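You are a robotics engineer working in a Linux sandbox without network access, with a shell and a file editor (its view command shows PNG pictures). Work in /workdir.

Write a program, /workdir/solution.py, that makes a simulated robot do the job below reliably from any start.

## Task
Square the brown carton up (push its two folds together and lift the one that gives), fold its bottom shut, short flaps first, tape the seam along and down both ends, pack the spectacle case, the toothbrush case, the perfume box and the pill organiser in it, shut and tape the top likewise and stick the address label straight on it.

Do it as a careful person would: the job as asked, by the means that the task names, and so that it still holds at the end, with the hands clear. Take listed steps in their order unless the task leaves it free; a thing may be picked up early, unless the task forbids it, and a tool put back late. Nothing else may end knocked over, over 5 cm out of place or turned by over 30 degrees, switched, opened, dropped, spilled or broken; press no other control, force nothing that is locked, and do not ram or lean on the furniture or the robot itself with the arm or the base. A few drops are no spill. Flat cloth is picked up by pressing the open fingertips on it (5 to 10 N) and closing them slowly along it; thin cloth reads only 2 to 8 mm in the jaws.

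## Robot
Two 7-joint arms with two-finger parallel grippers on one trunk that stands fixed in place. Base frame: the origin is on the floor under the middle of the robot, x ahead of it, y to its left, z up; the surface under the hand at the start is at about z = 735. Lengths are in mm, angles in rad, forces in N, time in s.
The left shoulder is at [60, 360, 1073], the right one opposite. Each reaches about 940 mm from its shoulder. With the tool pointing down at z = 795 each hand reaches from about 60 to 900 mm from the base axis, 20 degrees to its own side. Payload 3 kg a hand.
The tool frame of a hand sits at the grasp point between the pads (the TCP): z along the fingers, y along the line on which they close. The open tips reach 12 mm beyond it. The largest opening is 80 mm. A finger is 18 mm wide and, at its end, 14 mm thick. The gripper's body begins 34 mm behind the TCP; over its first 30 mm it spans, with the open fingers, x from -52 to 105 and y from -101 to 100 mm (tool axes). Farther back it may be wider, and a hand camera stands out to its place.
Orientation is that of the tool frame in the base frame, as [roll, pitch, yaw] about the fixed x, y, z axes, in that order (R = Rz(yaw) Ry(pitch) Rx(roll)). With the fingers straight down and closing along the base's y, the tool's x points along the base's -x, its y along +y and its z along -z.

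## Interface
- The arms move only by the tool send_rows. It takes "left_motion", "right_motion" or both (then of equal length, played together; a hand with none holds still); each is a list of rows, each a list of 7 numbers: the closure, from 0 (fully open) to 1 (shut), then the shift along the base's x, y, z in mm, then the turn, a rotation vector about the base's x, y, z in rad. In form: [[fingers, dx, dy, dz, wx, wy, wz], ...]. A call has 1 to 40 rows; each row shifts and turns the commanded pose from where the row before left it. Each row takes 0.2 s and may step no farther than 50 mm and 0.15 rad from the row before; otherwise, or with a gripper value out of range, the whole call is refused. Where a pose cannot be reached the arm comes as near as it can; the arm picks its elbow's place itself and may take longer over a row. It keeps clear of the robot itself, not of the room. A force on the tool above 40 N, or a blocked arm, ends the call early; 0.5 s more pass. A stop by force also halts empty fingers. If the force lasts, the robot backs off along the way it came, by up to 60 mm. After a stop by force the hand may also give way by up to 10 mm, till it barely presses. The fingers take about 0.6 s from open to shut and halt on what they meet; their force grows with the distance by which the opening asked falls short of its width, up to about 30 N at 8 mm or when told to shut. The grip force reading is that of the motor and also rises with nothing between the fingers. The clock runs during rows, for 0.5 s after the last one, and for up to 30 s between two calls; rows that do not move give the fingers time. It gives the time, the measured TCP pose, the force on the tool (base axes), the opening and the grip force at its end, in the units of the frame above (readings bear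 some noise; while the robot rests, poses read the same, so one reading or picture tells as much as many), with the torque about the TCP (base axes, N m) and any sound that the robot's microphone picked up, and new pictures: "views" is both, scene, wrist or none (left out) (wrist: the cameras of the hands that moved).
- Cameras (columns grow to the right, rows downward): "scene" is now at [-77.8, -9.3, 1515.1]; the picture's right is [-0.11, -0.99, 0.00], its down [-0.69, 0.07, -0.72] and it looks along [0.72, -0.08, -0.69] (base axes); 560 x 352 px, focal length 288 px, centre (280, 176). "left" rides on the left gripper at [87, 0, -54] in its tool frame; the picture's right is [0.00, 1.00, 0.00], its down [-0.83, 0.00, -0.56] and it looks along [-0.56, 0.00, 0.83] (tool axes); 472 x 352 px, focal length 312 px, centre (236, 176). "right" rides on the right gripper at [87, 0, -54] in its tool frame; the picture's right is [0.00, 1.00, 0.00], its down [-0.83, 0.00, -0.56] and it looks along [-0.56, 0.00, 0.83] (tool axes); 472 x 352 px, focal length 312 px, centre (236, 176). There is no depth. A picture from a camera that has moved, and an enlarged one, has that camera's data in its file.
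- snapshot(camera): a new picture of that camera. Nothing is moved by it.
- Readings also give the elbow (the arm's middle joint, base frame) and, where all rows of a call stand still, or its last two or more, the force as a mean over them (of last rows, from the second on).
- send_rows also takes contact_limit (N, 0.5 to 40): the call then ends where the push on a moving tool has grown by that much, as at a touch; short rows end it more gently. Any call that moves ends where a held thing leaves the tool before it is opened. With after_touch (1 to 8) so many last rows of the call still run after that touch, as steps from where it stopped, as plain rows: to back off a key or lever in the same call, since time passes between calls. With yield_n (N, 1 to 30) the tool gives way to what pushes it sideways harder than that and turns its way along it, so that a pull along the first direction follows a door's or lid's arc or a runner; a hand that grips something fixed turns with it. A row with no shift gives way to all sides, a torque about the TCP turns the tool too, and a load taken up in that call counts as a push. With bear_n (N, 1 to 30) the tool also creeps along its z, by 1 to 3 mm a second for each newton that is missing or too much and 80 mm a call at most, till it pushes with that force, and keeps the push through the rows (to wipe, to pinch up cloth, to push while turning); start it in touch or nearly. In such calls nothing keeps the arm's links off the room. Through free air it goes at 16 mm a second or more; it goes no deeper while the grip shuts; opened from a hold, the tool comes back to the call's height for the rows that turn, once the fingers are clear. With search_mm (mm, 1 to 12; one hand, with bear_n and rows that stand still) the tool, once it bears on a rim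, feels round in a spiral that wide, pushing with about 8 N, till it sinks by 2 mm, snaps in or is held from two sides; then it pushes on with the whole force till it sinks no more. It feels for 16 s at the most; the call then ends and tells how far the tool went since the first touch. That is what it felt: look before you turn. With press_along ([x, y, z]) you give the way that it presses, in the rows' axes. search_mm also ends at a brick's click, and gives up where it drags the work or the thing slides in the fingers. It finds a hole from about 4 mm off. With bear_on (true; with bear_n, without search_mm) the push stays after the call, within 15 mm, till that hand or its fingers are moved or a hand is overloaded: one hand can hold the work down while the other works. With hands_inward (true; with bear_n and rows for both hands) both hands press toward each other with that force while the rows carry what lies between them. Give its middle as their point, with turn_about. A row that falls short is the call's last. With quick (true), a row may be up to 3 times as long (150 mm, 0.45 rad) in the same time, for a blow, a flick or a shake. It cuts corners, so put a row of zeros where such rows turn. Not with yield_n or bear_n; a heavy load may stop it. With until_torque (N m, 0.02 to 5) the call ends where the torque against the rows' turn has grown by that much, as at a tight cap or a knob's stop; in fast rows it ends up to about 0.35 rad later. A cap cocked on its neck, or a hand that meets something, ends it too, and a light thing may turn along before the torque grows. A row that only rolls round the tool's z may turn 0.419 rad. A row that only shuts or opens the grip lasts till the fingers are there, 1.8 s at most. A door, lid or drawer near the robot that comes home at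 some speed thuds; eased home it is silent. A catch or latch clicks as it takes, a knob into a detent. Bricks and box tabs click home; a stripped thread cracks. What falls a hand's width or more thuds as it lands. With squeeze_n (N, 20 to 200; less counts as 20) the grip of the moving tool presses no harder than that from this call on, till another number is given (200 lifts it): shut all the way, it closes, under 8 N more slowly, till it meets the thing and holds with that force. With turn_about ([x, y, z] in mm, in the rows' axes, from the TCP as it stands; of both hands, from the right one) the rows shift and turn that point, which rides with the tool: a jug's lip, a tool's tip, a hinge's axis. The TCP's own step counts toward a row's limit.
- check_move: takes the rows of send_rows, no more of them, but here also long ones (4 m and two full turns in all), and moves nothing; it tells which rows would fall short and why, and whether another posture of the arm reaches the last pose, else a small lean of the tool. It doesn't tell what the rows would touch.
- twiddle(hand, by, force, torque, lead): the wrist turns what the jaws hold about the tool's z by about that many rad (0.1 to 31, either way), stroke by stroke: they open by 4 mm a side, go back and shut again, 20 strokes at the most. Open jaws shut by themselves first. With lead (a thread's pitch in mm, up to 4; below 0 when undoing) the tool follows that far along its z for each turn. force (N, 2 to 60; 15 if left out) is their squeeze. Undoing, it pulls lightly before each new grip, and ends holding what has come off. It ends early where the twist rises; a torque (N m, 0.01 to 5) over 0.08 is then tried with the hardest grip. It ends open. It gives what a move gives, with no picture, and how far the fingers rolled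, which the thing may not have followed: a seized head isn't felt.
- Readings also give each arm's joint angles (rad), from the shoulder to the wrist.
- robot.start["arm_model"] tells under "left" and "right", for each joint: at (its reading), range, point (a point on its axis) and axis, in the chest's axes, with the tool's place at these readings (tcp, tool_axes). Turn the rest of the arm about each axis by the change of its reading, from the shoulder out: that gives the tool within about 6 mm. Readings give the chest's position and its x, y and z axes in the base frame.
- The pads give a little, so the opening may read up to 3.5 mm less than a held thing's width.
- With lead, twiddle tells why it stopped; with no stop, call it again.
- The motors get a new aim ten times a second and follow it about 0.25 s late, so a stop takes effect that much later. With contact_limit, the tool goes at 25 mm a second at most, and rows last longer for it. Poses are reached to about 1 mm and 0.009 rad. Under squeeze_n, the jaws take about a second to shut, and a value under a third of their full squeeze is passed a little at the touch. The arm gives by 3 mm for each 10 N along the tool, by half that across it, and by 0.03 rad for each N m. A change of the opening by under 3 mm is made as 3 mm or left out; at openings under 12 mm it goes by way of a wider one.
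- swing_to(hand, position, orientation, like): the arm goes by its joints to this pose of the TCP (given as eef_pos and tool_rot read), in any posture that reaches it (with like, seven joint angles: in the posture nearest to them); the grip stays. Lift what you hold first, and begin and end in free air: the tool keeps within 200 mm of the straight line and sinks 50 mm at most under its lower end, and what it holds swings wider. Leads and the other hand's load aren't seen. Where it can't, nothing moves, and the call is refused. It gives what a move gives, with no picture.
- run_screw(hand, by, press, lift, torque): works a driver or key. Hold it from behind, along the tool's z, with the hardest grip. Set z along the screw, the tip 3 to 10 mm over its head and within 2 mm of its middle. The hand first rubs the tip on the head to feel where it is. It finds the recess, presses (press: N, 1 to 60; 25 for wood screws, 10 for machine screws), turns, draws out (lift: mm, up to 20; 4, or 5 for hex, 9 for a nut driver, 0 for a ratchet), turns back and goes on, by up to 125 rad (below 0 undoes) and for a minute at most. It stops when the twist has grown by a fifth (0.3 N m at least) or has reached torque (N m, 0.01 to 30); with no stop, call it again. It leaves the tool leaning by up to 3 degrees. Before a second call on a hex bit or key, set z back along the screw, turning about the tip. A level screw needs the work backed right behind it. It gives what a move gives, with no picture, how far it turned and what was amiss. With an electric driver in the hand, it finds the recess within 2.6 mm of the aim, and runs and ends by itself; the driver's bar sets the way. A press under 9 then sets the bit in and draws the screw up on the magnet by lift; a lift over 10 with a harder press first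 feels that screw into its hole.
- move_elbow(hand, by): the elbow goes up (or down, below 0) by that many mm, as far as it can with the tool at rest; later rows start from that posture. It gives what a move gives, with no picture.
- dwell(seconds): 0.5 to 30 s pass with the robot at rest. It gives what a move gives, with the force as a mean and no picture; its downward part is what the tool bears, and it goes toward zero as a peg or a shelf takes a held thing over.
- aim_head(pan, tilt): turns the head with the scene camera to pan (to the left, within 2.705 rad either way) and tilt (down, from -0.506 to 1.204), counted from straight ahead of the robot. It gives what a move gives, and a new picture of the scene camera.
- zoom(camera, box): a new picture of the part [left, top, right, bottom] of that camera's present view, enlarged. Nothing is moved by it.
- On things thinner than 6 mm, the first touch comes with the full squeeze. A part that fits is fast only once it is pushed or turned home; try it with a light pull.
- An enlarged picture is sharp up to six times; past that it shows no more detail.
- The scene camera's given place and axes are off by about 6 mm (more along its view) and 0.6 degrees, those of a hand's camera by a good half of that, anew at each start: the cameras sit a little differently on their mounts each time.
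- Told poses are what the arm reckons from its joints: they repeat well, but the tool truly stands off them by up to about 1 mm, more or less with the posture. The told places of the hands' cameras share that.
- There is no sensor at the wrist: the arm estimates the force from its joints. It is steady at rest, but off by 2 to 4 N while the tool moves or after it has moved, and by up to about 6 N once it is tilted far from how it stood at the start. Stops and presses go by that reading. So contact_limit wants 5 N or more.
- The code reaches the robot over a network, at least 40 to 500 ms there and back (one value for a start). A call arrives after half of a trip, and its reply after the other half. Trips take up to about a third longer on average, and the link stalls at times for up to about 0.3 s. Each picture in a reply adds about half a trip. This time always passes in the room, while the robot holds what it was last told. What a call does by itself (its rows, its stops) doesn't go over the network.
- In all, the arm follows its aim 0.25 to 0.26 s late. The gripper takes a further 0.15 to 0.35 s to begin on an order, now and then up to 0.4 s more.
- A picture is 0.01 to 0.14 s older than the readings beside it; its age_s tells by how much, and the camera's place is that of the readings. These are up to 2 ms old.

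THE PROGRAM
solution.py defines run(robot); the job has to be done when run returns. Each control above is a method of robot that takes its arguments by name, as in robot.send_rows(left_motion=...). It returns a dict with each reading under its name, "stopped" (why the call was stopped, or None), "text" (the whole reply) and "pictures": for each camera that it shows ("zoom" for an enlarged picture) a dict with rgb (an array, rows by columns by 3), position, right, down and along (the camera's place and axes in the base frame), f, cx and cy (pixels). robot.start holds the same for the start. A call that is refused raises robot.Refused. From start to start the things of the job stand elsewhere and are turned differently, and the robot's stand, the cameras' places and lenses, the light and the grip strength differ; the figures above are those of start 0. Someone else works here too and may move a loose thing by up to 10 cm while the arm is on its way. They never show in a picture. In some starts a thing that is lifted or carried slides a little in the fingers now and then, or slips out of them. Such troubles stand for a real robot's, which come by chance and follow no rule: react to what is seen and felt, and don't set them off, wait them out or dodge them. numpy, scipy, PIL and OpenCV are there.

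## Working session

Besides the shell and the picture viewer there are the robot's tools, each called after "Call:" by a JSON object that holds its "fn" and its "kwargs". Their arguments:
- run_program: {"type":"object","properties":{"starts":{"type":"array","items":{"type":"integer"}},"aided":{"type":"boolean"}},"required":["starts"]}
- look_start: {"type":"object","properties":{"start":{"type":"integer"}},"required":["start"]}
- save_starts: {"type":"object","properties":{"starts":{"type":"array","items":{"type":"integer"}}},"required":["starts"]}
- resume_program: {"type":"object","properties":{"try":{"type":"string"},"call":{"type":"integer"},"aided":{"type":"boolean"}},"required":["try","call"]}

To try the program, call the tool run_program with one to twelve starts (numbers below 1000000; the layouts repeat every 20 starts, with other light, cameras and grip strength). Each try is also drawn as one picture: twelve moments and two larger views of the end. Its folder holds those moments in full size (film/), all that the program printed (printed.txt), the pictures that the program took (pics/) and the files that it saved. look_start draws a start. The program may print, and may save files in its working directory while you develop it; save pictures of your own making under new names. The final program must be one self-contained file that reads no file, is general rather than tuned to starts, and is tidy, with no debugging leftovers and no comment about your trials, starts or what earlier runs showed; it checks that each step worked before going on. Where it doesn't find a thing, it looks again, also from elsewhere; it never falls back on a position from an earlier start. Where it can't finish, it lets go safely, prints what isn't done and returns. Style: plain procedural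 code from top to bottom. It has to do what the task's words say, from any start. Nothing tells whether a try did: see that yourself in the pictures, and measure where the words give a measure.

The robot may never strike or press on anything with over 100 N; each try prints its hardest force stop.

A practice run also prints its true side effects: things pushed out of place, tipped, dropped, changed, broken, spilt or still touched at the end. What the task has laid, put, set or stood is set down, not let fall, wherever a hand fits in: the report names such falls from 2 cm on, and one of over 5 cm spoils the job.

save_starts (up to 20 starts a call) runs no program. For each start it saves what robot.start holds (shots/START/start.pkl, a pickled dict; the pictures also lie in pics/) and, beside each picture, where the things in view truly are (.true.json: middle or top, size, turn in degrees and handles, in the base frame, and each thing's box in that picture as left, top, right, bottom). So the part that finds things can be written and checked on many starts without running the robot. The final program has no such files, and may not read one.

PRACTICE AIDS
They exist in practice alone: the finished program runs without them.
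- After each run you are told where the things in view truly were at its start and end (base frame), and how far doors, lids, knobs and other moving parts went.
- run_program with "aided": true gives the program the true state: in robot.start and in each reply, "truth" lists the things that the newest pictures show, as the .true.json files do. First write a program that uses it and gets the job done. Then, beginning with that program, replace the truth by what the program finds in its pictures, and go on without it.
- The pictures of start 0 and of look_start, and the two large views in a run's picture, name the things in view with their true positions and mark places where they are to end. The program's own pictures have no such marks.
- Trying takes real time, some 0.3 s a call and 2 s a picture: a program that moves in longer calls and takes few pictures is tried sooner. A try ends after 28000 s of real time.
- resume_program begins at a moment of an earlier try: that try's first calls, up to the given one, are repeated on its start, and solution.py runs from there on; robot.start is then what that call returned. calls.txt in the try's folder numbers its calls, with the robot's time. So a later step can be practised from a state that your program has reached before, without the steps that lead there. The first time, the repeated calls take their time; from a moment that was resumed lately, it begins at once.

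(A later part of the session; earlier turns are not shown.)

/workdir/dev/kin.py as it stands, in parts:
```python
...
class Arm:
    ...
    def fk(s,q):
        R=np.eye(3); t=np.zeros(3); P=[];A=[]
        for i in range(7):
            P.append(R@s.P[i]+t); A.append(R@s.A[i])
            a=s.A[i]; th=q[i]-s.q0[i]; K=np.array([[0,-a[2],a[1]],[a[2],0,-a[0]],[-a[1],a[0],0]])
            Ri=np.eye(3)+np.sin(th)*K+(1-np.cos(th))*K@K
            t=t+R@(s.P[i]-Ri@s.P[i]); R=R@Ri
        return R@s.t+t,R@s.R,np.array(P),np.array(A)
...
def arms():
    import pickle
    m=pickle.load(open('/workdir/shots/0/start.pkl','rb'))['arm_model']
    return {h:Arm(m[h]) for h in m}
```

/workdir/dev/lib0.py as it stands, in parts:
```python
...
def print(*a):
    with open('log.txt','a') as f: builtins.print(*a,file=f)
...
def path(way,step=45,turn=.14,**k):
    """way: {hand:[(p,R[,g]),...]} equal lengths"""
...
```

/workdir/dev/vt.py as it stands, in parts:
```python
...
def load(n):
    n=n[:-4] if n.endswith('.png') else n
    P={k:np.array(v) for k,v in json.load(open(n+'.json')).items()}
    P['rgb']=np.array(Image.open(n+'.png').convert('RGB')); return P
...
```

View /workdir/m.png

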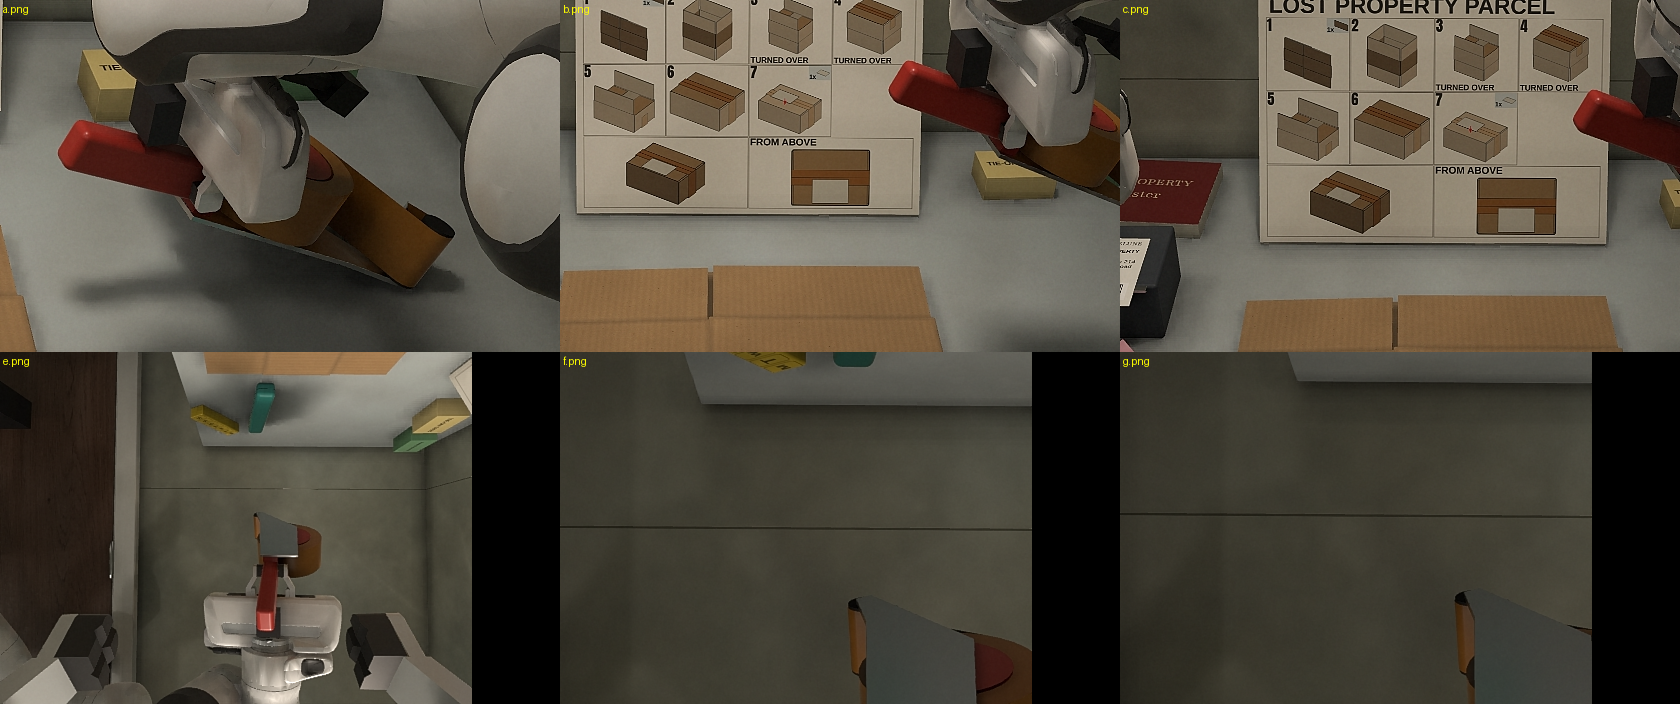

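```bash
cd /workdir; ls; ls dev; cat dev/lib0.py; cat dev/mk.sh dev/last.sh dev/lg.sh
```

```text
dev
m.png
pics
runs
shots
solution.py
start0
e1.py
e2.py
e3.py
e4.py
e5.py
e6.py
e7.py
e8.py
kin.py
last.sh
lg.sh
lib0.py
mk.sh
mont.py
vt.py
import numpy as np, json, time
from scipy.spatial.transform import Rotation as Rot
from PIL import Image
np.set_printoptions(precision=1,suppress=True,linewidth=200)
S={}
import builtins
def print(*a):
    with open('log.txt','a') as f: builtins.print(*a,file=f)
TR={}
D=np.diag([-1.,1,-1])
def V(*a): return np.array(a,float)
def unit(v): v=np.array(v,float); return v/np.linalg.norm(v)
def rot(axis,deg): return Rot.from_rotvec(unit(axis)*np.radians(deg)).as_matrix()
def frame(z,y):
    z=unit(z); y=np.array(y,float); y=unit(y-z*(y@z)); return np.column_stack([np.cross(y,z),y,z])
def note(r):
    for k,v in r.items():
        if k not in('pictures','truth'): S[k]=v
    if r.get('truth'):
        t=r['truth']
        t=t['things'] if isinstance(t,dict) else t
        for x in t: TR[x['name']]=x
        S['seen']=[x['name'] for x in t]
    return r
def init(robot):
    S['robot']=robot; note(robot.start); S['n']=0
    S['g']={h:float(np.clip(1-S[h+'_width']/80,0,1)) if S[h+'_grasp_force']<5 else 1. for h in('left','right')}
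    S['cmd']={h:pose(h) for h in('left','right')}
def pose(h):
    return np.array(S[h+'_eef_pos'],float), Rot.from_euler('xyz',S[h+'_tool_rot']).as_matrix()
def extra():
    return ' | '.join(l for l in S['text'].split('\n') if not any(l.startswith(k) for k in('time_s','left_','right_','chest','head pan','pictures','stops so')) and 'joints allow' not in l).replace('the force on the tool changed by as much as was asked; the commanded pose now lies on the row\'s line, as far along as the tool got','TOUCH')
def show(tag=''):
    print(f"[{S['n']}] {tag} t={S['time_s']}",*[f"{h[0]}: p{np.array(S[h+'_eef_pos'])} F{np.array(S[h+'_contact_force'])} w{S[h+'_width']} g{S[h+'_grasp_force']}" for h in('left','right')],extra())
def call(name,**k):
    S['n']+=1
    return note(getattr(S['robot'],name)(**k))
def path(way,step=45,turn=.14,**k):
    """way: {hand:[(p,R[,g]),...]} equal lengths"""
    rows={h:[] for h in way}; cur=dict(S['cmd'])
    N=len(next(iter(way.values())))
    for i in range(N):
        dd={}
        for h in way:
            w=way[h][i]; p0,R0=cur[h]
            p=p0 if w[0] is None else np.array(w[0],float); R=R0 if w[1] is None else w[1]
            if len(w)>2: S['g'][h]=w[2]
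            dd[h]=(p-p0,Rot.from_matrix(R@R0.T).as_rotvec()); cur[h]=(p,R)
        n=max(int(max(np.linalg.norm(d)/step,np.linalg.norm(w)/turn)-1e-6)+1 for d,w in dd.values())
        for h in way: rows[h]+=[[float(S['g'][h]),*map(float,dd[h][0]/n),*map(float,dd[h][1]/n)]]*n
    n=len(next(iter(rows.values()))); c=(n+39)//40; m=(n+c-1)//c
    for i in range(0,n,m):
        r=call('send_rows',**{h+'_motion':rows[h][i:i+m] for h in way},**k)
        if r['stopped']: break
    for h in way: S['cmd'][h]=pose(h) if (r['stopped'] or 'bear_n' in k or 'yield_n' in k) else cur[h]
    return r
def go(h,p=None,R=None,g=None,**k):
    return path({h:[(p,R) if g is None else (p,R,g)]},**k)
def by(h,d,**k): return go(h,S['cmd'][h][0]+np.array(d,float),**k)
def grip(h,g,**k): return go(h,None,None,g,**k)
def keep(r,cam,name):
    P=r['pictures'][cam]
    Image.fromarray(P['rgb']).save(name+'.png')
    json.dump({k:(v.tolist() if hasattr(v,'tolist') else v) for k,v in P.items() if k!='rgb'},open(name+'.json','w'))
    return P
def snap(cam,name):
    P=keep(call('snapshot',camera=cam),cam,name); S['pic_'+cam]=P; return P
def px(P,X):
    d=np.array(X,float)-P['position']; z=d@P['along']
    return np.stack([P['cx']+P['f']*(d@P['right'])/z,P['cy']+P['f']*(d@P['down'])/z],-1)
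def zoom_at(cam,X,half,name):
    if cam!='scene' or 'pic_scene' not in S: S['pic_'+cam]=call('snapshot',camera=cam)['pictures'][cam]
    P=S['pic_'+cam]; H,W=P['rgb'].shape[:2]
    u,v=px(P,X); w=min(W/2,half*P['f']/((np.array(X)-P['position'])@P['along'])); h=w*H/W
    u=np.clip(u,w,W-w); v=np.clip(v,h,H-h)
    return keep(call('zoom',camera=cam,box=[int(u-w),int(v-h),int(u+w),int(v+h)]),'zoom',name)
def head(pan,tilt):
    r=call('aim_head',pan=pan,tilt=tilt); S['pic_scene']=r['pictures']['scene']
def carton():
    c=TR.get('brown carton')
    print('    C',c and [c[k] for k in('centre','yaw','tilt')],'' if 'brown carton' in S['seen'] else '(old)',' '.join(''.join(w[0] for w in n.split()[2:]).replace('f','F',1 if 'front' in n else 0).rstrip('f')+'=%g'%t['now'] for n,t in sorted(TR.items()) if 'now' in t and n in S['seen']))
def cam_pose(X,along,right,dist):
    """tool pose that puts the hand camera at dist from X, looking along"""
    a=unit(along); r=unit(np.array(right,float)-a*(a@np.array(right,float))); d=np.cross(a,r)
    C=np.column_stack([r,d,a]); Ct=np.array([[0,1,0],[-.8277,0,-.5611],[-.5611,0,.8277]]).T
    R=C@Ct.T; R=Rot.from_matrix(R).as_matrix()
    return np.array(X,float)-a*dist-R@V(87,0,-54),R
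np.set_printoptions(precision=1)
def joints(*hs):
    for h in hs or('left','right'): print('    q',h[0],[round(v,2) for v in S[h+'_joint angles']],'elbow',np.array(S[h+'_elbow']).round())
def st(tag):
    show(tag); carton()
def gun():
    g=TR.get('red tape gun')
    if 'red tape gun' not in S['seen']: print('    gun unseen'); return
    p,R=pose('right'); print('    G',g['centre'],g['yaw'],g['tilt'],'in tool: centre',R.T@(np.array(g['centre'])-p),'handle',R.T@(np.array(g['handles'][0])-p),'T',S['right_ft_torque'])
#!/bin/bash
cat /workdir/dev/lib0.py "$@" > /workdir/solution.py
#!/bin/bash
ls -d /workdir/runs/* | sort -t/ -k4 -n | tail -1
#!/bin/bash
cd $(/workdir/dev/last.sh); cat log.txt | sed 's/ w0.0 g1.\..//g; s/ [bFlr][bt]=-\?0\b\( \|$\)/ /g; s/ [bFlr][bt]=-\?0\b\( \|$\)/ /g; s/  */ /g'; grep -A12 Traceback printed.txt | tail -6
```

```bash
cd /workdir; cat dev/e7.py; cat dev/e8.py; cat dev/kin.py; cat dev/vt.py; cat dev/mont.py
```

```text
def run(robot):
    init(robot)
    head(0,.72)
    c=np.array(TR['brown carton']['centre']); c[2]=0
    Z=rot([0,0,1],TR['brown carton']['yaw']+90)
    yl=120; yr=-290; yd=-120; x=-12; G=.45
    def hands(A,C,ll,lr,Q=Z):
        RL=Q@rot([1,0,0],-ll)@frame([0,0,-1],[1,0,0]); RR=Q@rot([1,0,0],lr)@frame([0,0,-1],[-1,0,0])
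        return (A-RL@V(-9,0,12),RL,G),(C-RR@V(-9,0,12),RR,G)
    def two(A,C,ll=8,lr=8,tag=None,**k):
        l,r=hands(c+Z@A,c+Z@C,ll,lr); path({'left':[l],'right':[r]},views='scene' if tag else 'none',**k)
        if tag: st(tag)
    two(V(x,yl+12,830),V(x,yr-12,830)); two(V(x,yl+12,738),V(x,yr-12,742))
    two(V(x,yl-3,738),V(x,yr+3,742),step=3)
    two(V(x,yl-3,750),V(x,yr+3,754),step=3)
    for d in(5,7,9,11,13):
        two(V(x,yl-d,750),V(x,yr+d,754),tag='push')
        if TR['brown carton left wall']['now']>5: break
    else: return
    L=[];R=[]
    for th in(12,20,30,45,60):
        t,a=np.radians([th,th*.415]); pre=max(2,d*(1-th/45))
        A=V(x,yd+240*np.cos(a),738+240*np.sin(a)); C=V(x,yd-170*np.cos(t-a),737+170*np.sin(t-a))
        u=unit(C-A); l,r=hands(c+Z@(A+u*pre),c+Z@(C-u*pre),8,8); L.append(l);R.append(r)
    path({'left':L,'right':R},step=10,views='scene'); st('60'); joints()
    M=c+Z@(A+C)/2
    def air(M,th,lean,roll,yaw):
        d=np.sqrt(240**2+170**2+2*240*170*np.cos(np.radians(th)))/2-2
        Q=rot([0,0,1],yaw)@rot([0,1,0],roll)
        return hands(M+Q@V(0,d,0),M+Q@V(0,-d,0),lean,lean,Q)
    def seq(a,b,n,tag,**k):
        W=[air(a[0]+(b[0]-a[0])*s,*[u+(v-u)*s for u,v in zip(a[1:],b[1:])]) for s in np.arange(1,n+1)/n]
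        path({'left':[w[0] for w in W],'right':[w[1] for w in W]},views='scene',**k); st(tag); joints(); return b
    k=(M,60,8,0,TR['brown carton']['yaw']+90)
    k=seq(k,(V(640,-60,940),75,50,0,0),16,'up')
    k=seq(k,(V(620,-60,950),85,90,0,0),12,'lean'); zoom_at('scene',[650,-60,900],350,'a')
    k=seq(k,(V(620,-60,950),95,90,90,0),20,'roll'); zoom_at('scene',[650,-60,900],350,'b')
    k=seq(k,(V(660,-60,900),150,90,90,0),20,'over'); zoom_at('scene',[650,-60,900],350,'c')
    k=seq(k,(V(660,-60,882),145,90,90,0),5,'down')
    k=seq(k,(V(660,-60,882),50,90,90,0),25,'rel'); zoom_at('scene',[650,-60,900],350,'d')
    call('dwell',seconds=10); snap('scene','x'); carton()
def run(robot):
    init(robot)
    head(0,.6)
    g=TR['red tape gun']; t=np.radians(g['yaw']); a=V(np.cos(t),np.sin(t),0); H=np.array(g['handles'][0])
    R=frame([0,0,-1],np.cross([0,0,-1],a))
    P=H+a*50
    go('right',P+V(0,0,100),R,.3); go('right',P+V(0,0,-2),R,views='both',step=20); show('at'); gun(); joints('right')
    grip('right',1,views='both'); show('shut'); gun()
    by('right',[0,0,10],step=3,views='both'); show('lift'); gun()
    by('right',[0,0,60],step=10,views='both'); show('lift'); gun()
    call('dwell',seconds=3); snap('scene','x'); show(); gun()
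    zoom_at('scene',P+V(0,-60,70),200,'a')
    go('right',V(700,-250,1050),R,step=25,views='both'); show(); gun()
    R2=frame([1,0,0],np.cross([1,0,0],[0,0,-1]))
    go('right',V(620,-100,1150),R2,step=25,turn=.1,views='both'); show('hang'); gun(); joints('right')
    zoom_at('scene',V(620,-100,1050),220,'b')
    R3=frame([0,1,0],np.cross([0,1,0],[0,0,-1]))
    go('right',V(620,0,1150),R3,step=25,turn=.1,views='both'); show('hang'); gun(); joints('right')
    X=V(620+23,0,1150-188)
    zoom_at('scene',X+V(0,0,100),220,'c'); zoom_at('scene',X,100,'d')
    p,Rl=cam_pose(X+V(0,0,30),[0,-1,-.05],[1,0,0],230); go('left',p,Rl); show(); snap('left','e'); zoom_at('left',X,60,'f')
    go('right',V(620,0,1150),rot([0,0,1],-60)@R3); zoom_at('left',V(620+12,-20,1150-188),60,'g')
import numpy as np
from scipy.spatial.transform import Rotation as Rot
# arm at zero joint angles is derived from the model that the robot reports
def _r(a,t): return Rot.from_rotvec(np.array(a)*t).as_matrix()
class Arm:
    def __init__(s,m,chest=(0,0,1073)):
        s.q0=np.array(m['at']); s.lim=np.array(m['range']); s.P=np.array(m['point'])+chest; s.A=np.array(m['axis']); s.A/=np.linalg.norm(s.A,axis=1)[:,None]
        s.t=np.array(m['tcp'])+chest; s.R=Rot.from_matrix(np.array(m['tool_axes']).T).as_matrix()
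    def fk(s,q):
        R=np.eye(3); t=np.zeros(3); P=[];A=[]
        for i in range(7):
            P.append(R@s.P[i]+t); A.append(R@s.A[i])
            a=s.A[i]; th=q[i]-s.q0[i]; K=np.array([[0,-a[2],a[1]],[a[2],0,-a[0]],[-a[1],a[0],0]])
            Ri=np.eye(3)+np.sin(th)*K+(1-np.cos(th))*K@K
            t=t+R@(s.P[i]-Ri@s.P[i]); R=R@Ri
        return R@s.t+t,R@s.R,np.array(P),np.array(A)
    def ik(s,p,R,q,rest=None,n=30,k=0.0,w=None):
        q=np.array(q,float)
        for i in range(n):
            t,Q,P,A=s.fk(q)
            e=np.r_[(p-t)/300,Rot.from_matrix(R@Q.T).as_rotvec()]
            J=np.vstack([np.cross(A,t-P).T/300,A.T])
            free=np.ones(7)
            for _ in range(3):
                Jf=J*free; Jp=Jf.T@np.linalg.inv(Jf@Jf.T+1e-4*np.eye(6))
                dq=Jp@e
                if rest is not None and i<n-5: dq+=free*((np.eye(7)-Jp@Jf)@(k*(rest-q)*(1 if w is None else w)))
                bad=((q+dq<s.lim[:,0])|(q+dq>s.lim[:,1]))&(free>0)&((q<=s.lim[:,0]+1e-6)|(q>=s.lim[:,1]-1e-6))
                if not bad.any(): break
                free[bad]=0
            dq*=min(1,.3/(abs(dq).max()+1e-9))
            q=np.clip(q+dq,s.lim[:,0],s.lim[:,1])
            if rest is None and abs(e).max()<1e-4: break
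        t,Q,P,A=s.fk(q)
        return q,np.linalg.norm(p-t),np.linalg.norm(Rot.from_matrix(R@Q.T).as_rotvec())
def arms():
    import pickle
    m=pickle.load(open('/workdir/shots/0/start.pkl','rb'))['arm_model']
    return {h:Arm(m[h]) for h in m}
import json, numpy as np, cv2
from PIL import Image, ImageDraw
def load(n):
    n=n[:-4] if n.endswith('.png') else n
    P={k:np.array(v) for k,v in json.load(open(n+'.json')).items()}
    P['rgb']=np.array(Image.open(n+'.png').convert('RGB')); return P
def px(P,X):
    d=np.array(X,float)-P['position']; z=d@P['along']
    return np.stack([P['cx']+P['f']*(d@P['right'])/z,P['cy']+P['f']*(d@P['down'])/z],-1)
def ray(P,u,v):
    return P['along']+P['right']*(u-P['cx'])/P['f']+P['down']*(v-P['cy'])/P['f']
def onz(P,u,v,z):
    r=ray(P,u,v); return P['position']+r*(z-P['position'][2])/r[2]
def rect(P,o,a,b,ar,br,s=3,grid=20,gain=1.):
    A,B=np.meshgrid(np.arange(ar[0],ar[1],1/s),np.arange(br[1],br[0],-1/s))
    X=np.array(o,float)+A[...,None]*np.array(a)+B[...,None]*np.array(b)
    uv=px(P,X).astype(np.float32)-.5
    im=cv2.remap(P['rgb'],uv[...,0],uv[...,1],cv2.INTER_CUBIC)
    im=Image.fromarray(np.clip(im*gain,0,255).astype(np.uint8)); d=ImageDraw.Draw(im,'RGBA')
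    if grid:
        for x in range(int(np.ceil(ar[0]/grid))*grid,int(ar[1]),grid):
            d.line([((x-ar[0])*s,0),((x-ar[0])*s,im.height)],fill=(0,255,255,70)); d.text(((x-ar[0])*s+1,0),str(x),fill=(255,255,0))
        for y in range(int(np.ceil(br[0]/grid))*grid,int(br[1]),grid):
            d.line([(0,(br[1]-y)*s),(im.width,(br[1]-y)*s)],fill=(0,255,255,70)); d.text((0,(br[1]-y)*s),str(y),fill=(255,255,0))
    return im
import sys
from PIL import Image, ImageDraw
def mont(files,out,cols=2,scale=1.0,label=True):
    ims=[Image.open(f).convert('RGB') for f in files]
    if scale!=1: ims=[i.resize((int(i.width*scale),int(i.height*scale)),Image.LANCZOS) for i in ims]
    w=max(i.width for i in ims);h=max(i.height for i in ims)
    rows=(len(ims)+cols-1)//cols
    M=Image.new('RGB',(w*cols,h*rows))
    for k,i in enumerate(ims):
        if label: ImageDraw.Draw(i).text((3,3),files[k].split('/')[-1],fill=(255,255,0))
        M.paste(i,((k%cols)*w,(k//cols)*h))
    M.save(out)
if __name__=='__main__':
    mont(sys.argv[3:],'/workdir/m.png',int(sys.argv[1]),float(sys.argv[2]))
```

View /workdir/start0/pics/000_scene.png

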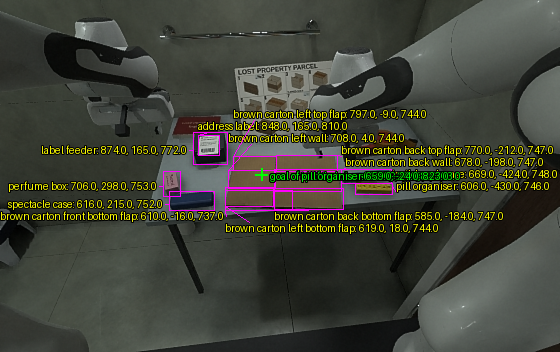

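```bash
cd /workdir; ls runs; ls runs/*013* runs/*013*/pics | head -60; cat shots/0/pics/000_scene.true.json | python3 -c "
import json,sys
d=json.load(sys.stdin)
for t in (d['things'] if isinstance(d,dict) else d): print(t)"; nproc; free -g; python3 -c "import mujoco" 
```

```text
002_start1
003_start16
004_start16
005_start16
006_start16
007_start16
008_start16
009_start16
010_start16
011_start14
012_start14
013_start16
runs/013_start16:
a.json
a.png
b.json
b.png
c.json
c.png
calls.txt
d.json
d.png
e.json
e.png
f.json
f.png
film
film.png
g.json
g.png
log.txt
pics
printed.txt
solution.py
x.json
x.png

runs/013_start16/pics:
000_left.json
000_left.png
000_right.json
000_right.png
000_scene.json
000_scene.png
001_scene.json
001_scene.png
003_right.json
003_right.png
003_scene.json
003_scene.png
004_right.json
004_right.png
004_scene.json
004_scene.png
005_right.json
005_right.png
005_scene.json
005_scene.png
006_right.json
006_right.png
006_scene.json
006_scene.png
008_scene.json
008_scene.png
009_zoom.json
009_zoom.png
010_right.json
010_right.png
010_scene.json
010_scene.png
011_right.json
011_right.png
{'name': 'brown carton', 'centre': [703.0, -30.0, 737.0], 'size': [240.0, 101.0, 4.0], 'yaw': -99.0, 'tilt': 0, 'foot_top_z': [735.0, 738.0]}
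{'name': 'spectacle case', 'centre': [616.0, 215.0, 752.0], 'size': [145.0, 52.0, 34.0], 'yaw': -89.0, 'tilt': 0, 'foot_top_z': [735.0, 769.0], 'box': [169, 191, 214, 210]}
{'name': 'brown carton inside', 'top': [659.0, -24.0, 823.0], 'size': [228.0, 158.0], 'yaw': -99.0}
{'name': 'toothbrush case', 'centre': [669.0, -424.0, 748.0], 'size': [185.0, 32.0, 26.0], 'yaw': -88.0, 'tilt': 0, 'foot_top_z': [735.0, 761.0], 'box': [341, 169, 391, 183]}
{'name': 'perfume box', 'centre': [706.0, 298.0, 753.0], 'size': [85.0, 45.0, 36.0], 'yaw': -166.0, 'tilt': 0, 'foot_top_z': [735.0, 771.0], 'box': [163, 171, 180, 196]}
{'name': 'pill organiser', 'centre': [606.0, -430.0, 746.0], 'size': [125.0, 34.0, 22.0], 'yaw': 81.0, 'tilt': 0, 'foot_top_z': [735.0, 757.0], 'box': [355, 183, 392, 194]}
{'name': 'address label', 'centre': [848.0, 165.0, 810.0], 'size': [76.0, 114.0, 0.0], 'yaw': -89.0, 'tilt': 0, 'foot_top_z': [809.0, 811.0], 'box': [198, 135, 219, 155]}
{'name': 'brown carton back bottom flap', 'centre': [585.0, -184.0, 747.0], 'handles': [[545.0, -218.0, 747.0]], 'moves': 'turns', 'axis': [-0.15, -0.99, 0.0], 'pivot': [627.0, -191.0, 747.0], 'now': 0.0, 'shut_open': [90.0, 0.0], 'box': [274, 188, 343, 209]}
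{'name': 'brown carton back wall', 'centre': [678.0, -198.0, 747.0], 'moves': 'turns', 'axis': [-0.99, 0.15, 0.0], 'pivot': [660.0, -317.0, 745.0], 'now': 178.0, 'shut_open': [90.0, 0.0], 'box': [274, 169, 341, 191]}
{'name': 'brown carton back top flap', 'centre': [770.0, -212.0, 747.0], 'handles': [[805.0, -218.0, 747.0]], 'moves': 'turns', 'axis': [0.15, 0.99, 0.0], 'pivot': [728.0, -206.0, 747.0], 'now': 0.0, 'shut_open': [90.0, 0.0], 'box': [276, 155, 337, 171]}
{'name': 'brown carton front bottom flap', 'centre': [610.0, -16.0, 737.0], 'handles': [[582.0, 27.0, 737.0]], 'moves': 'turns', 'axis': [0.15, 0.99, 0.0], 'pivot': [653.0, -23.0, 737.0], 'now': 0.0, 'shut_open': [90.0, 0.0], 'box': [225, 190, 292, 210]}
{'name': 'brown carton left bottom flap', 'centre': [619.0, 18.0, 744.0], 'handles': [[581.0, -4.0, 745.0]], 'moves': 'turns', 'axis': [-0.15, -0.99, 0.03], 'pivot': [662.0, 11.0, 744.0], 'now': 0.0, 'shut_open': [90.0, 0.0], 'box': [225, 187, 273, 206]}
{'name': 'label feeder', 'centre': [874.0, 165.0, 772.0], 'size': [120.0, 118.0, 75.0], 'yaw': -89.0, 'tilt': 0, 'foot_top_z': [735.0, 810.0], 'box': [193, 132, 227, 164]}
{'name': 'brown carton left wall', 'centre': [708.0, 4.0, 744.0], 'moves': 'turns', 'axis': [-0.99, 0.15, 0.0], 'pivot': [696.0, -80.0, 745.0], 'now': 2.0, 'shut_open': [90.0, 0.0], 'box': [228, 170, 275, 188]}
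{'name': 'brown carton front top flap', 'centre': [796.0, -44.0, 737.0], 'handles': [[830.0, -50.0, 737.0]], 'moves': 'turns', 'axis': [-0.15, -0.99, 0.0], 'pivot': [753.0, -38.0, 737.0], 'now': 0.0, 'shut_open': [90.0, 0.0]}
{'name': 'brown carton left top flap', 'centre': [797.0, -9.0, 744.0], 'handles': [[832.0, -14.0, 744.0]], 'moves': 'turns', 'axis': [0.15, 0.99, -0.03], 'pivot': [755.0, -3.0, 744.0], 'now': 0.0, 'shut_open': [90.0, 0.0], 'box': [233, 156, 276, 170]}
2
               total        used        free      shared  buff/cache   available
Mem:               3           0           3           0           0           3
Swap:              0           0           0
```

```bash
cd /workdir; cat runs/013_start16/log.txt | cut -c1-330; python3 dev/mont.py 3 0.9 runs/013_start16/{a,b,c,d,e,f}.png; python3 -c "
import pickle
m=pickle.load(open('/workdir/shots/0/start.pkl','rb'))['arm_model']
for h in m: print(h,m[h])"
```

```text
[3] at t=6.3 l: p[ 555.   282.  1069.2] F[-1.2  0.8 -0.4] w80.0 g0.1 r: p[ 822.  -356.5  761.2] F[-0.6 -0.9  2.4] w56.0 g0.0 
    G [846.0, -396.0, 764.0] -80.0 0 in tool: centre [ 43.1 -16.7  -2.8] handle [-50.3   0.2  -2.8] T [-0.09, -0.26, -0.03]
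    q r [-0.13, 1.13, 0.21, 1.11, -0.24, 0.92, -1.64] elbow [ 380. -384. 1136.]
[4] shut t=8.2 l: p[ 555.1  282.  1069.1] F[-0.9  0.7 -0.3] w80.0 g0.1 r: p[ 821.7 -356.8  761.2] F[-2.3  0.1  2.1] w22.0 g20.8 
    G [846.0, -396.0, 764.0] -80.0 0 in tool: centre [ 42.8 -17.1  -2.8] handle [-50.6  -0.1  -2.8] T [-0.24, -0.43, -0.17]
[5] lift t=9.7 l: p[ 555.3  281.9 1069. ] F[-1.   0.7 -0.5] w80.0 g0.2 r: p[ 821.7 -356.9  769.5] F[-0.7 -1.7 -4.2] w22.0 g21.1 
    G [846.0, -396.0, 770.0] -80.0 3 in tool: centre [ 42.8 -17.   -0.9] handle [-50.7  -0.2  -5.1] T [0.29, 0.03, -0.04]
[6] lift t=11.6 l: p[ 555.3  281.9 1069.1] F[-1.1  0.6 -0.3] w80.0 g0.0 r: p[ 821.4 -357.   831.7] F[-0.6 -1.  -4.3] w22.0 g21.0 
    G [846.0, -394.0, 817.0] -80.0 22 in tool: centre [ 40.8 -17.8  14.5] handle [-45.7  -0.6 -20.1] T [0.06, -0.1, -0.11]
[8]  t=15.3 l: p[ 555.2  281.9 1069.1] F[-1.   0.8 -0.3] w80.0 g0.0 r: p[ 821.3 -357.   831.4] F[-0.5 -1.2 -3.4] w22.0 g21.1 taken
    G [846.0, -394.0, 817.0] -80.0 22 in tool: centre [ 40.8 -17.9  14.3] handle [-45.6  -0.6 -20.5] T [0.02, -0.09, -0.09]
[10]  t=18.6 l: p[ 555.1  282.  1069.1] F[-1.4 -0.4  0.3] w80.0 g0.0 r: p[ 699.9 -249.4 1048.6] F[-1.   0.1 -2.9] w22.0 g21.3 
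    G [724.0, -286.0, 1030.0] -80.0 26 in tool: centre [ 40.3 -17.4  18.4] handle [-44.2   0.3 -22.2] T [0.09, -0.23, -0.11]
[11] hang t=20.8 l: p[ 554.1  282.1 1069.2] F[0.  0.  0.1] w80.0 g0.0 r: p[ 699.4 -244.4 1052.5] F[-0.3 -0.2 -4.3] w22.0 g20.7 the right forearm leant on something, up to 73 N | hardest press of base, trunk or arm so far: 44 N | stopped in row 1 (right hand): the arm was blocked; the commanded pose is now the measured one
    G [723.0, -281.0, 1035.0] -80.0 26 in tool: centre [ 40.3 -16.5  17.5] handle [-44.2   0.3 -22.5] T [0.01, 0.01, -0.15]
    q r [-0.68, 0.56, 1.06, 1.66, -0.51, 1.23, -1.27] elbow [ 262. -431. 1320.]
[13] hang t=21.9 l: p[ 554.8  281.2 1069.3] F[-0.4  0.1  0.2] w80.0 g0.0 r: p[ 697.9 -242.7 1050.8] F[-0.3  0.3 -4.3] w22.0 g20.3 the right forearm leant on something, up to 31 N | hardest press of base, trunk or arm so far: 44 N | stopped in row 2 (right hand): the arm was blocked; the commanded pose is now the measured one
    G [722.0, -279.0, 1033.0] -80.0 26 in tool: centre [ 40.1 -17.1  17.6] handle [-43.5   0.  -23.1] T [0.05, 0.0, -0.12]
    q r [-0.68, 0.56, 1.06, 1.66, -0.51, 1.23, -1.27] elbow [ 262. -431. 1320.]
[16]  t=25.7 l: p[ 643.6  133.5 1040.3] F[-0.4 -1.5  1.3] w80.0 g0.0 r: p[ 698.1 -242.2 1050.4] F[ 0.   0.3 -3.1] w22.0 g21.0 the right forearm leant on something, up to 18 N | hardest press of base, trunk or arm so far: 44 N
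left {'at': [0.07505, 0.10891, 0.03491, 2.01446, -0.00332, 1.01857, 0.11222], 'range': [[-2.86234, 2.86234], [-1.72788, 1.72788], [-2.86234, 2.86234], [0.10472, 3.03687], [-2.86234, 2.86234], [-0.57596, 3.12414], [-3.64774, 2.07694]], 'point': [[60.0, 360.0, 0.0], [60.0, 360.0, 0.0], [94.2, 357.4, 314.1], [175.8, 348.4, 305.2], [543.6, 307.4, 173.8], [543.6, 307.4, 173.8], [631.0, 297.5, 66.8]], 'axis': [[0.0, 0.0, -1.0], [0.075, 0.9972, 0.0], [-0.1084, 0.0082, -0.9941], [0.1095, 0.994, -0.0038], [-0.8459, 0.0952, 0.5249], [0.1112, 0.9938, -0.0009], [0.0005, 0.0009, 1.0]], 'slides': [False, False, False, False, False, False, False], 'tcp': [631.0, 297.4, -33.2], 'tool_axes': [[-1.0, -0.0007, 0.0005], [-0.0007, 1.0, -0.0009], [-0.0005, -0.0009, -1.0]]}
right {'at': [0.1604, -0.07034, 0.08936, 2.37435, 0.0082, 0.83741, 0.24243], 'range': [[-2.86234, 2.86234], [-1.72788, 1.72788], [-2.86234, 2.86234], [0.10472, 3.03687], [-2.86234, 2.86234], [-0.57596, 3.12414], [-3.64774, 2.07694]], 'point': [[60.0, -360.0, 0.0], [60.0, -360.0, 0.0], [38.1, -363.6, 315.2], [117.8, -343.2, 321.0], [448.0, -260.3, 125.2], [448.0, -260.3, 125.2], [533.4, -239.0, 18.2]], 'axis': [[0.0, 0.0, 1.0], [-0.1598, 0.9872, 0.0], [-0.0694, -0.0112, 0.9975], [-0.247, 0.969, -0.0063], [0.7209, 0.1794, -0.6694], [-0.2417, 0.9704, -0.0002], [0.0, -0.0001, -1.0]], 'slides': [False, False, False, False, False, False, False], 'tcp': [533.4, -239.0, -81.8], 'tool_axes': [[-1.0, -0.0016, 0.0], [-0.0016, 1.0, -0.0001], [0.0, -0.0001, -1.0]]}
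```

View /workdir/m.png

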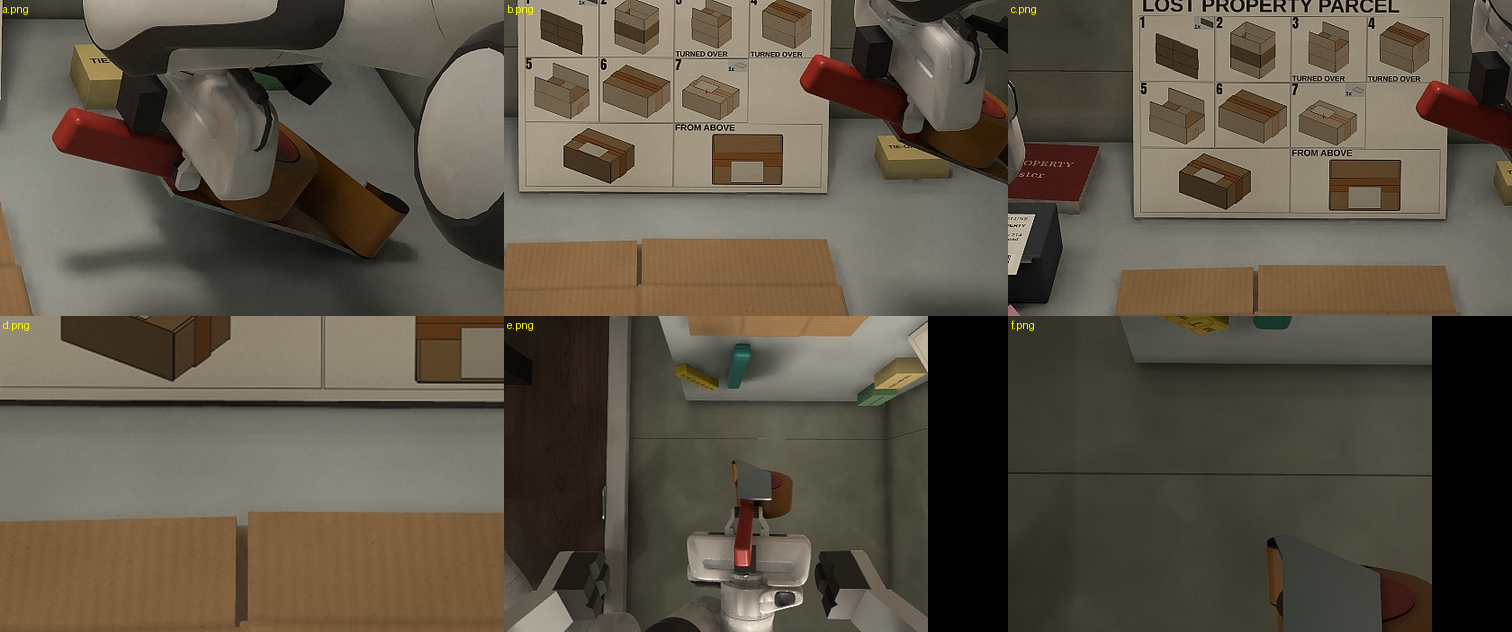

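```bash
cd /workdir; python3 - <<'E'
import sys; sys.path.insert(0,'dev')
from kin import *
np.set_printoptions(precision=2,suppress=True,linewidth=200)
A=arms()
for h in A:
    t,R,P,Ax=A[h].fk(np.zeros(7)); print(h,t,R,P,Ax,sep='\n')
t,R,P,Ax=A['right'].fk([-0.68,0.56,1.06,1.66,-0.51,1.23,-1.27]); print(t,R,P,Ax,sep='\n')
E
cat runs/013_start16/printed.txt | tail -30; python3 -c "import mujoco; print(mujoco.__version__)"; pip list 2>/dev/null | head -60
```

```text
left
[ -27.87  359.99 1979.99]
[[ 1. -0.  0.]
 [ 0.  1.  0.]
 [-0. -0.  1.]]
[[  60.    360.   1073.  ]
 [  60.    360.   1073.  ]
 [  59.95  359.97 1388.97]
 [ 142.53  360.   1389.04]
 [  60.15  360.02 1773.01]
 [  60.15  360.02 1773.01]
 [ -27.83  360.   1879.99]]
[[ 0.  0. -1.]
 [ 0.  1.  0.]
 [-0.  0. -1.]
 [-0.  1. -0.]
 [-0. -0. -1.]
 [-0.  1. -0.]
 [-0. -0. -1.]]
right
[ -28.01 -359.92 1979.98]
[[ 1. -0. -0.]
 [ 0.  1.  0.]
 [ 0. -0.  1.]]
[[  60.   -360.   1073.  ]
 [  60.   -360.   1073.  ]
 [  60.01 -360.05 1388.98]
 [ 142.49 -360.01 1389.01]
 [  60.02 -359.99 1772.99]
 [  60.02 -359.99 1772.99]
 [ -28.01 -359.94 1879.98]]
[[ 0.  0.  1.]
 [-0.  1.  0.]
 [-0.  0.  1.]
 [-0.  1. -0.]
 [-0.  0.  1.]
 [-0.  1. -0.]
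 [-0.  0.  1.]]
[ 698.65 -241.89 1051.72]
[[ 0.19 -0.98 -0.  ]
 [-0.98 -0.19  0.  ]
 [-0.    0.   -1.  ]]
[[  60.   -360.   1073.  ]
 [  60.   -360.   1073.  ]
 [ 190.49 -465.58 1340.71]
 [ 262.29 -431.08 1319.33]
 [ 621.44 -284.17 1258.7 ]
 [ 621.44 -284.17 1258.7 ]
 [ 698.83 -242.23 1151.72]]
[[ 0.    0.    1.  ]
 [ 0.63  0.78  0.  ]
 [ 0.41 -0.33  0.85]
 [-0.27  0.84  0.46]
 [ 0.83  0.45 -0.33]
 [-0.47  0.88  0.  ]
 [-0.    0.   -1.  ]]
3.10.0
```

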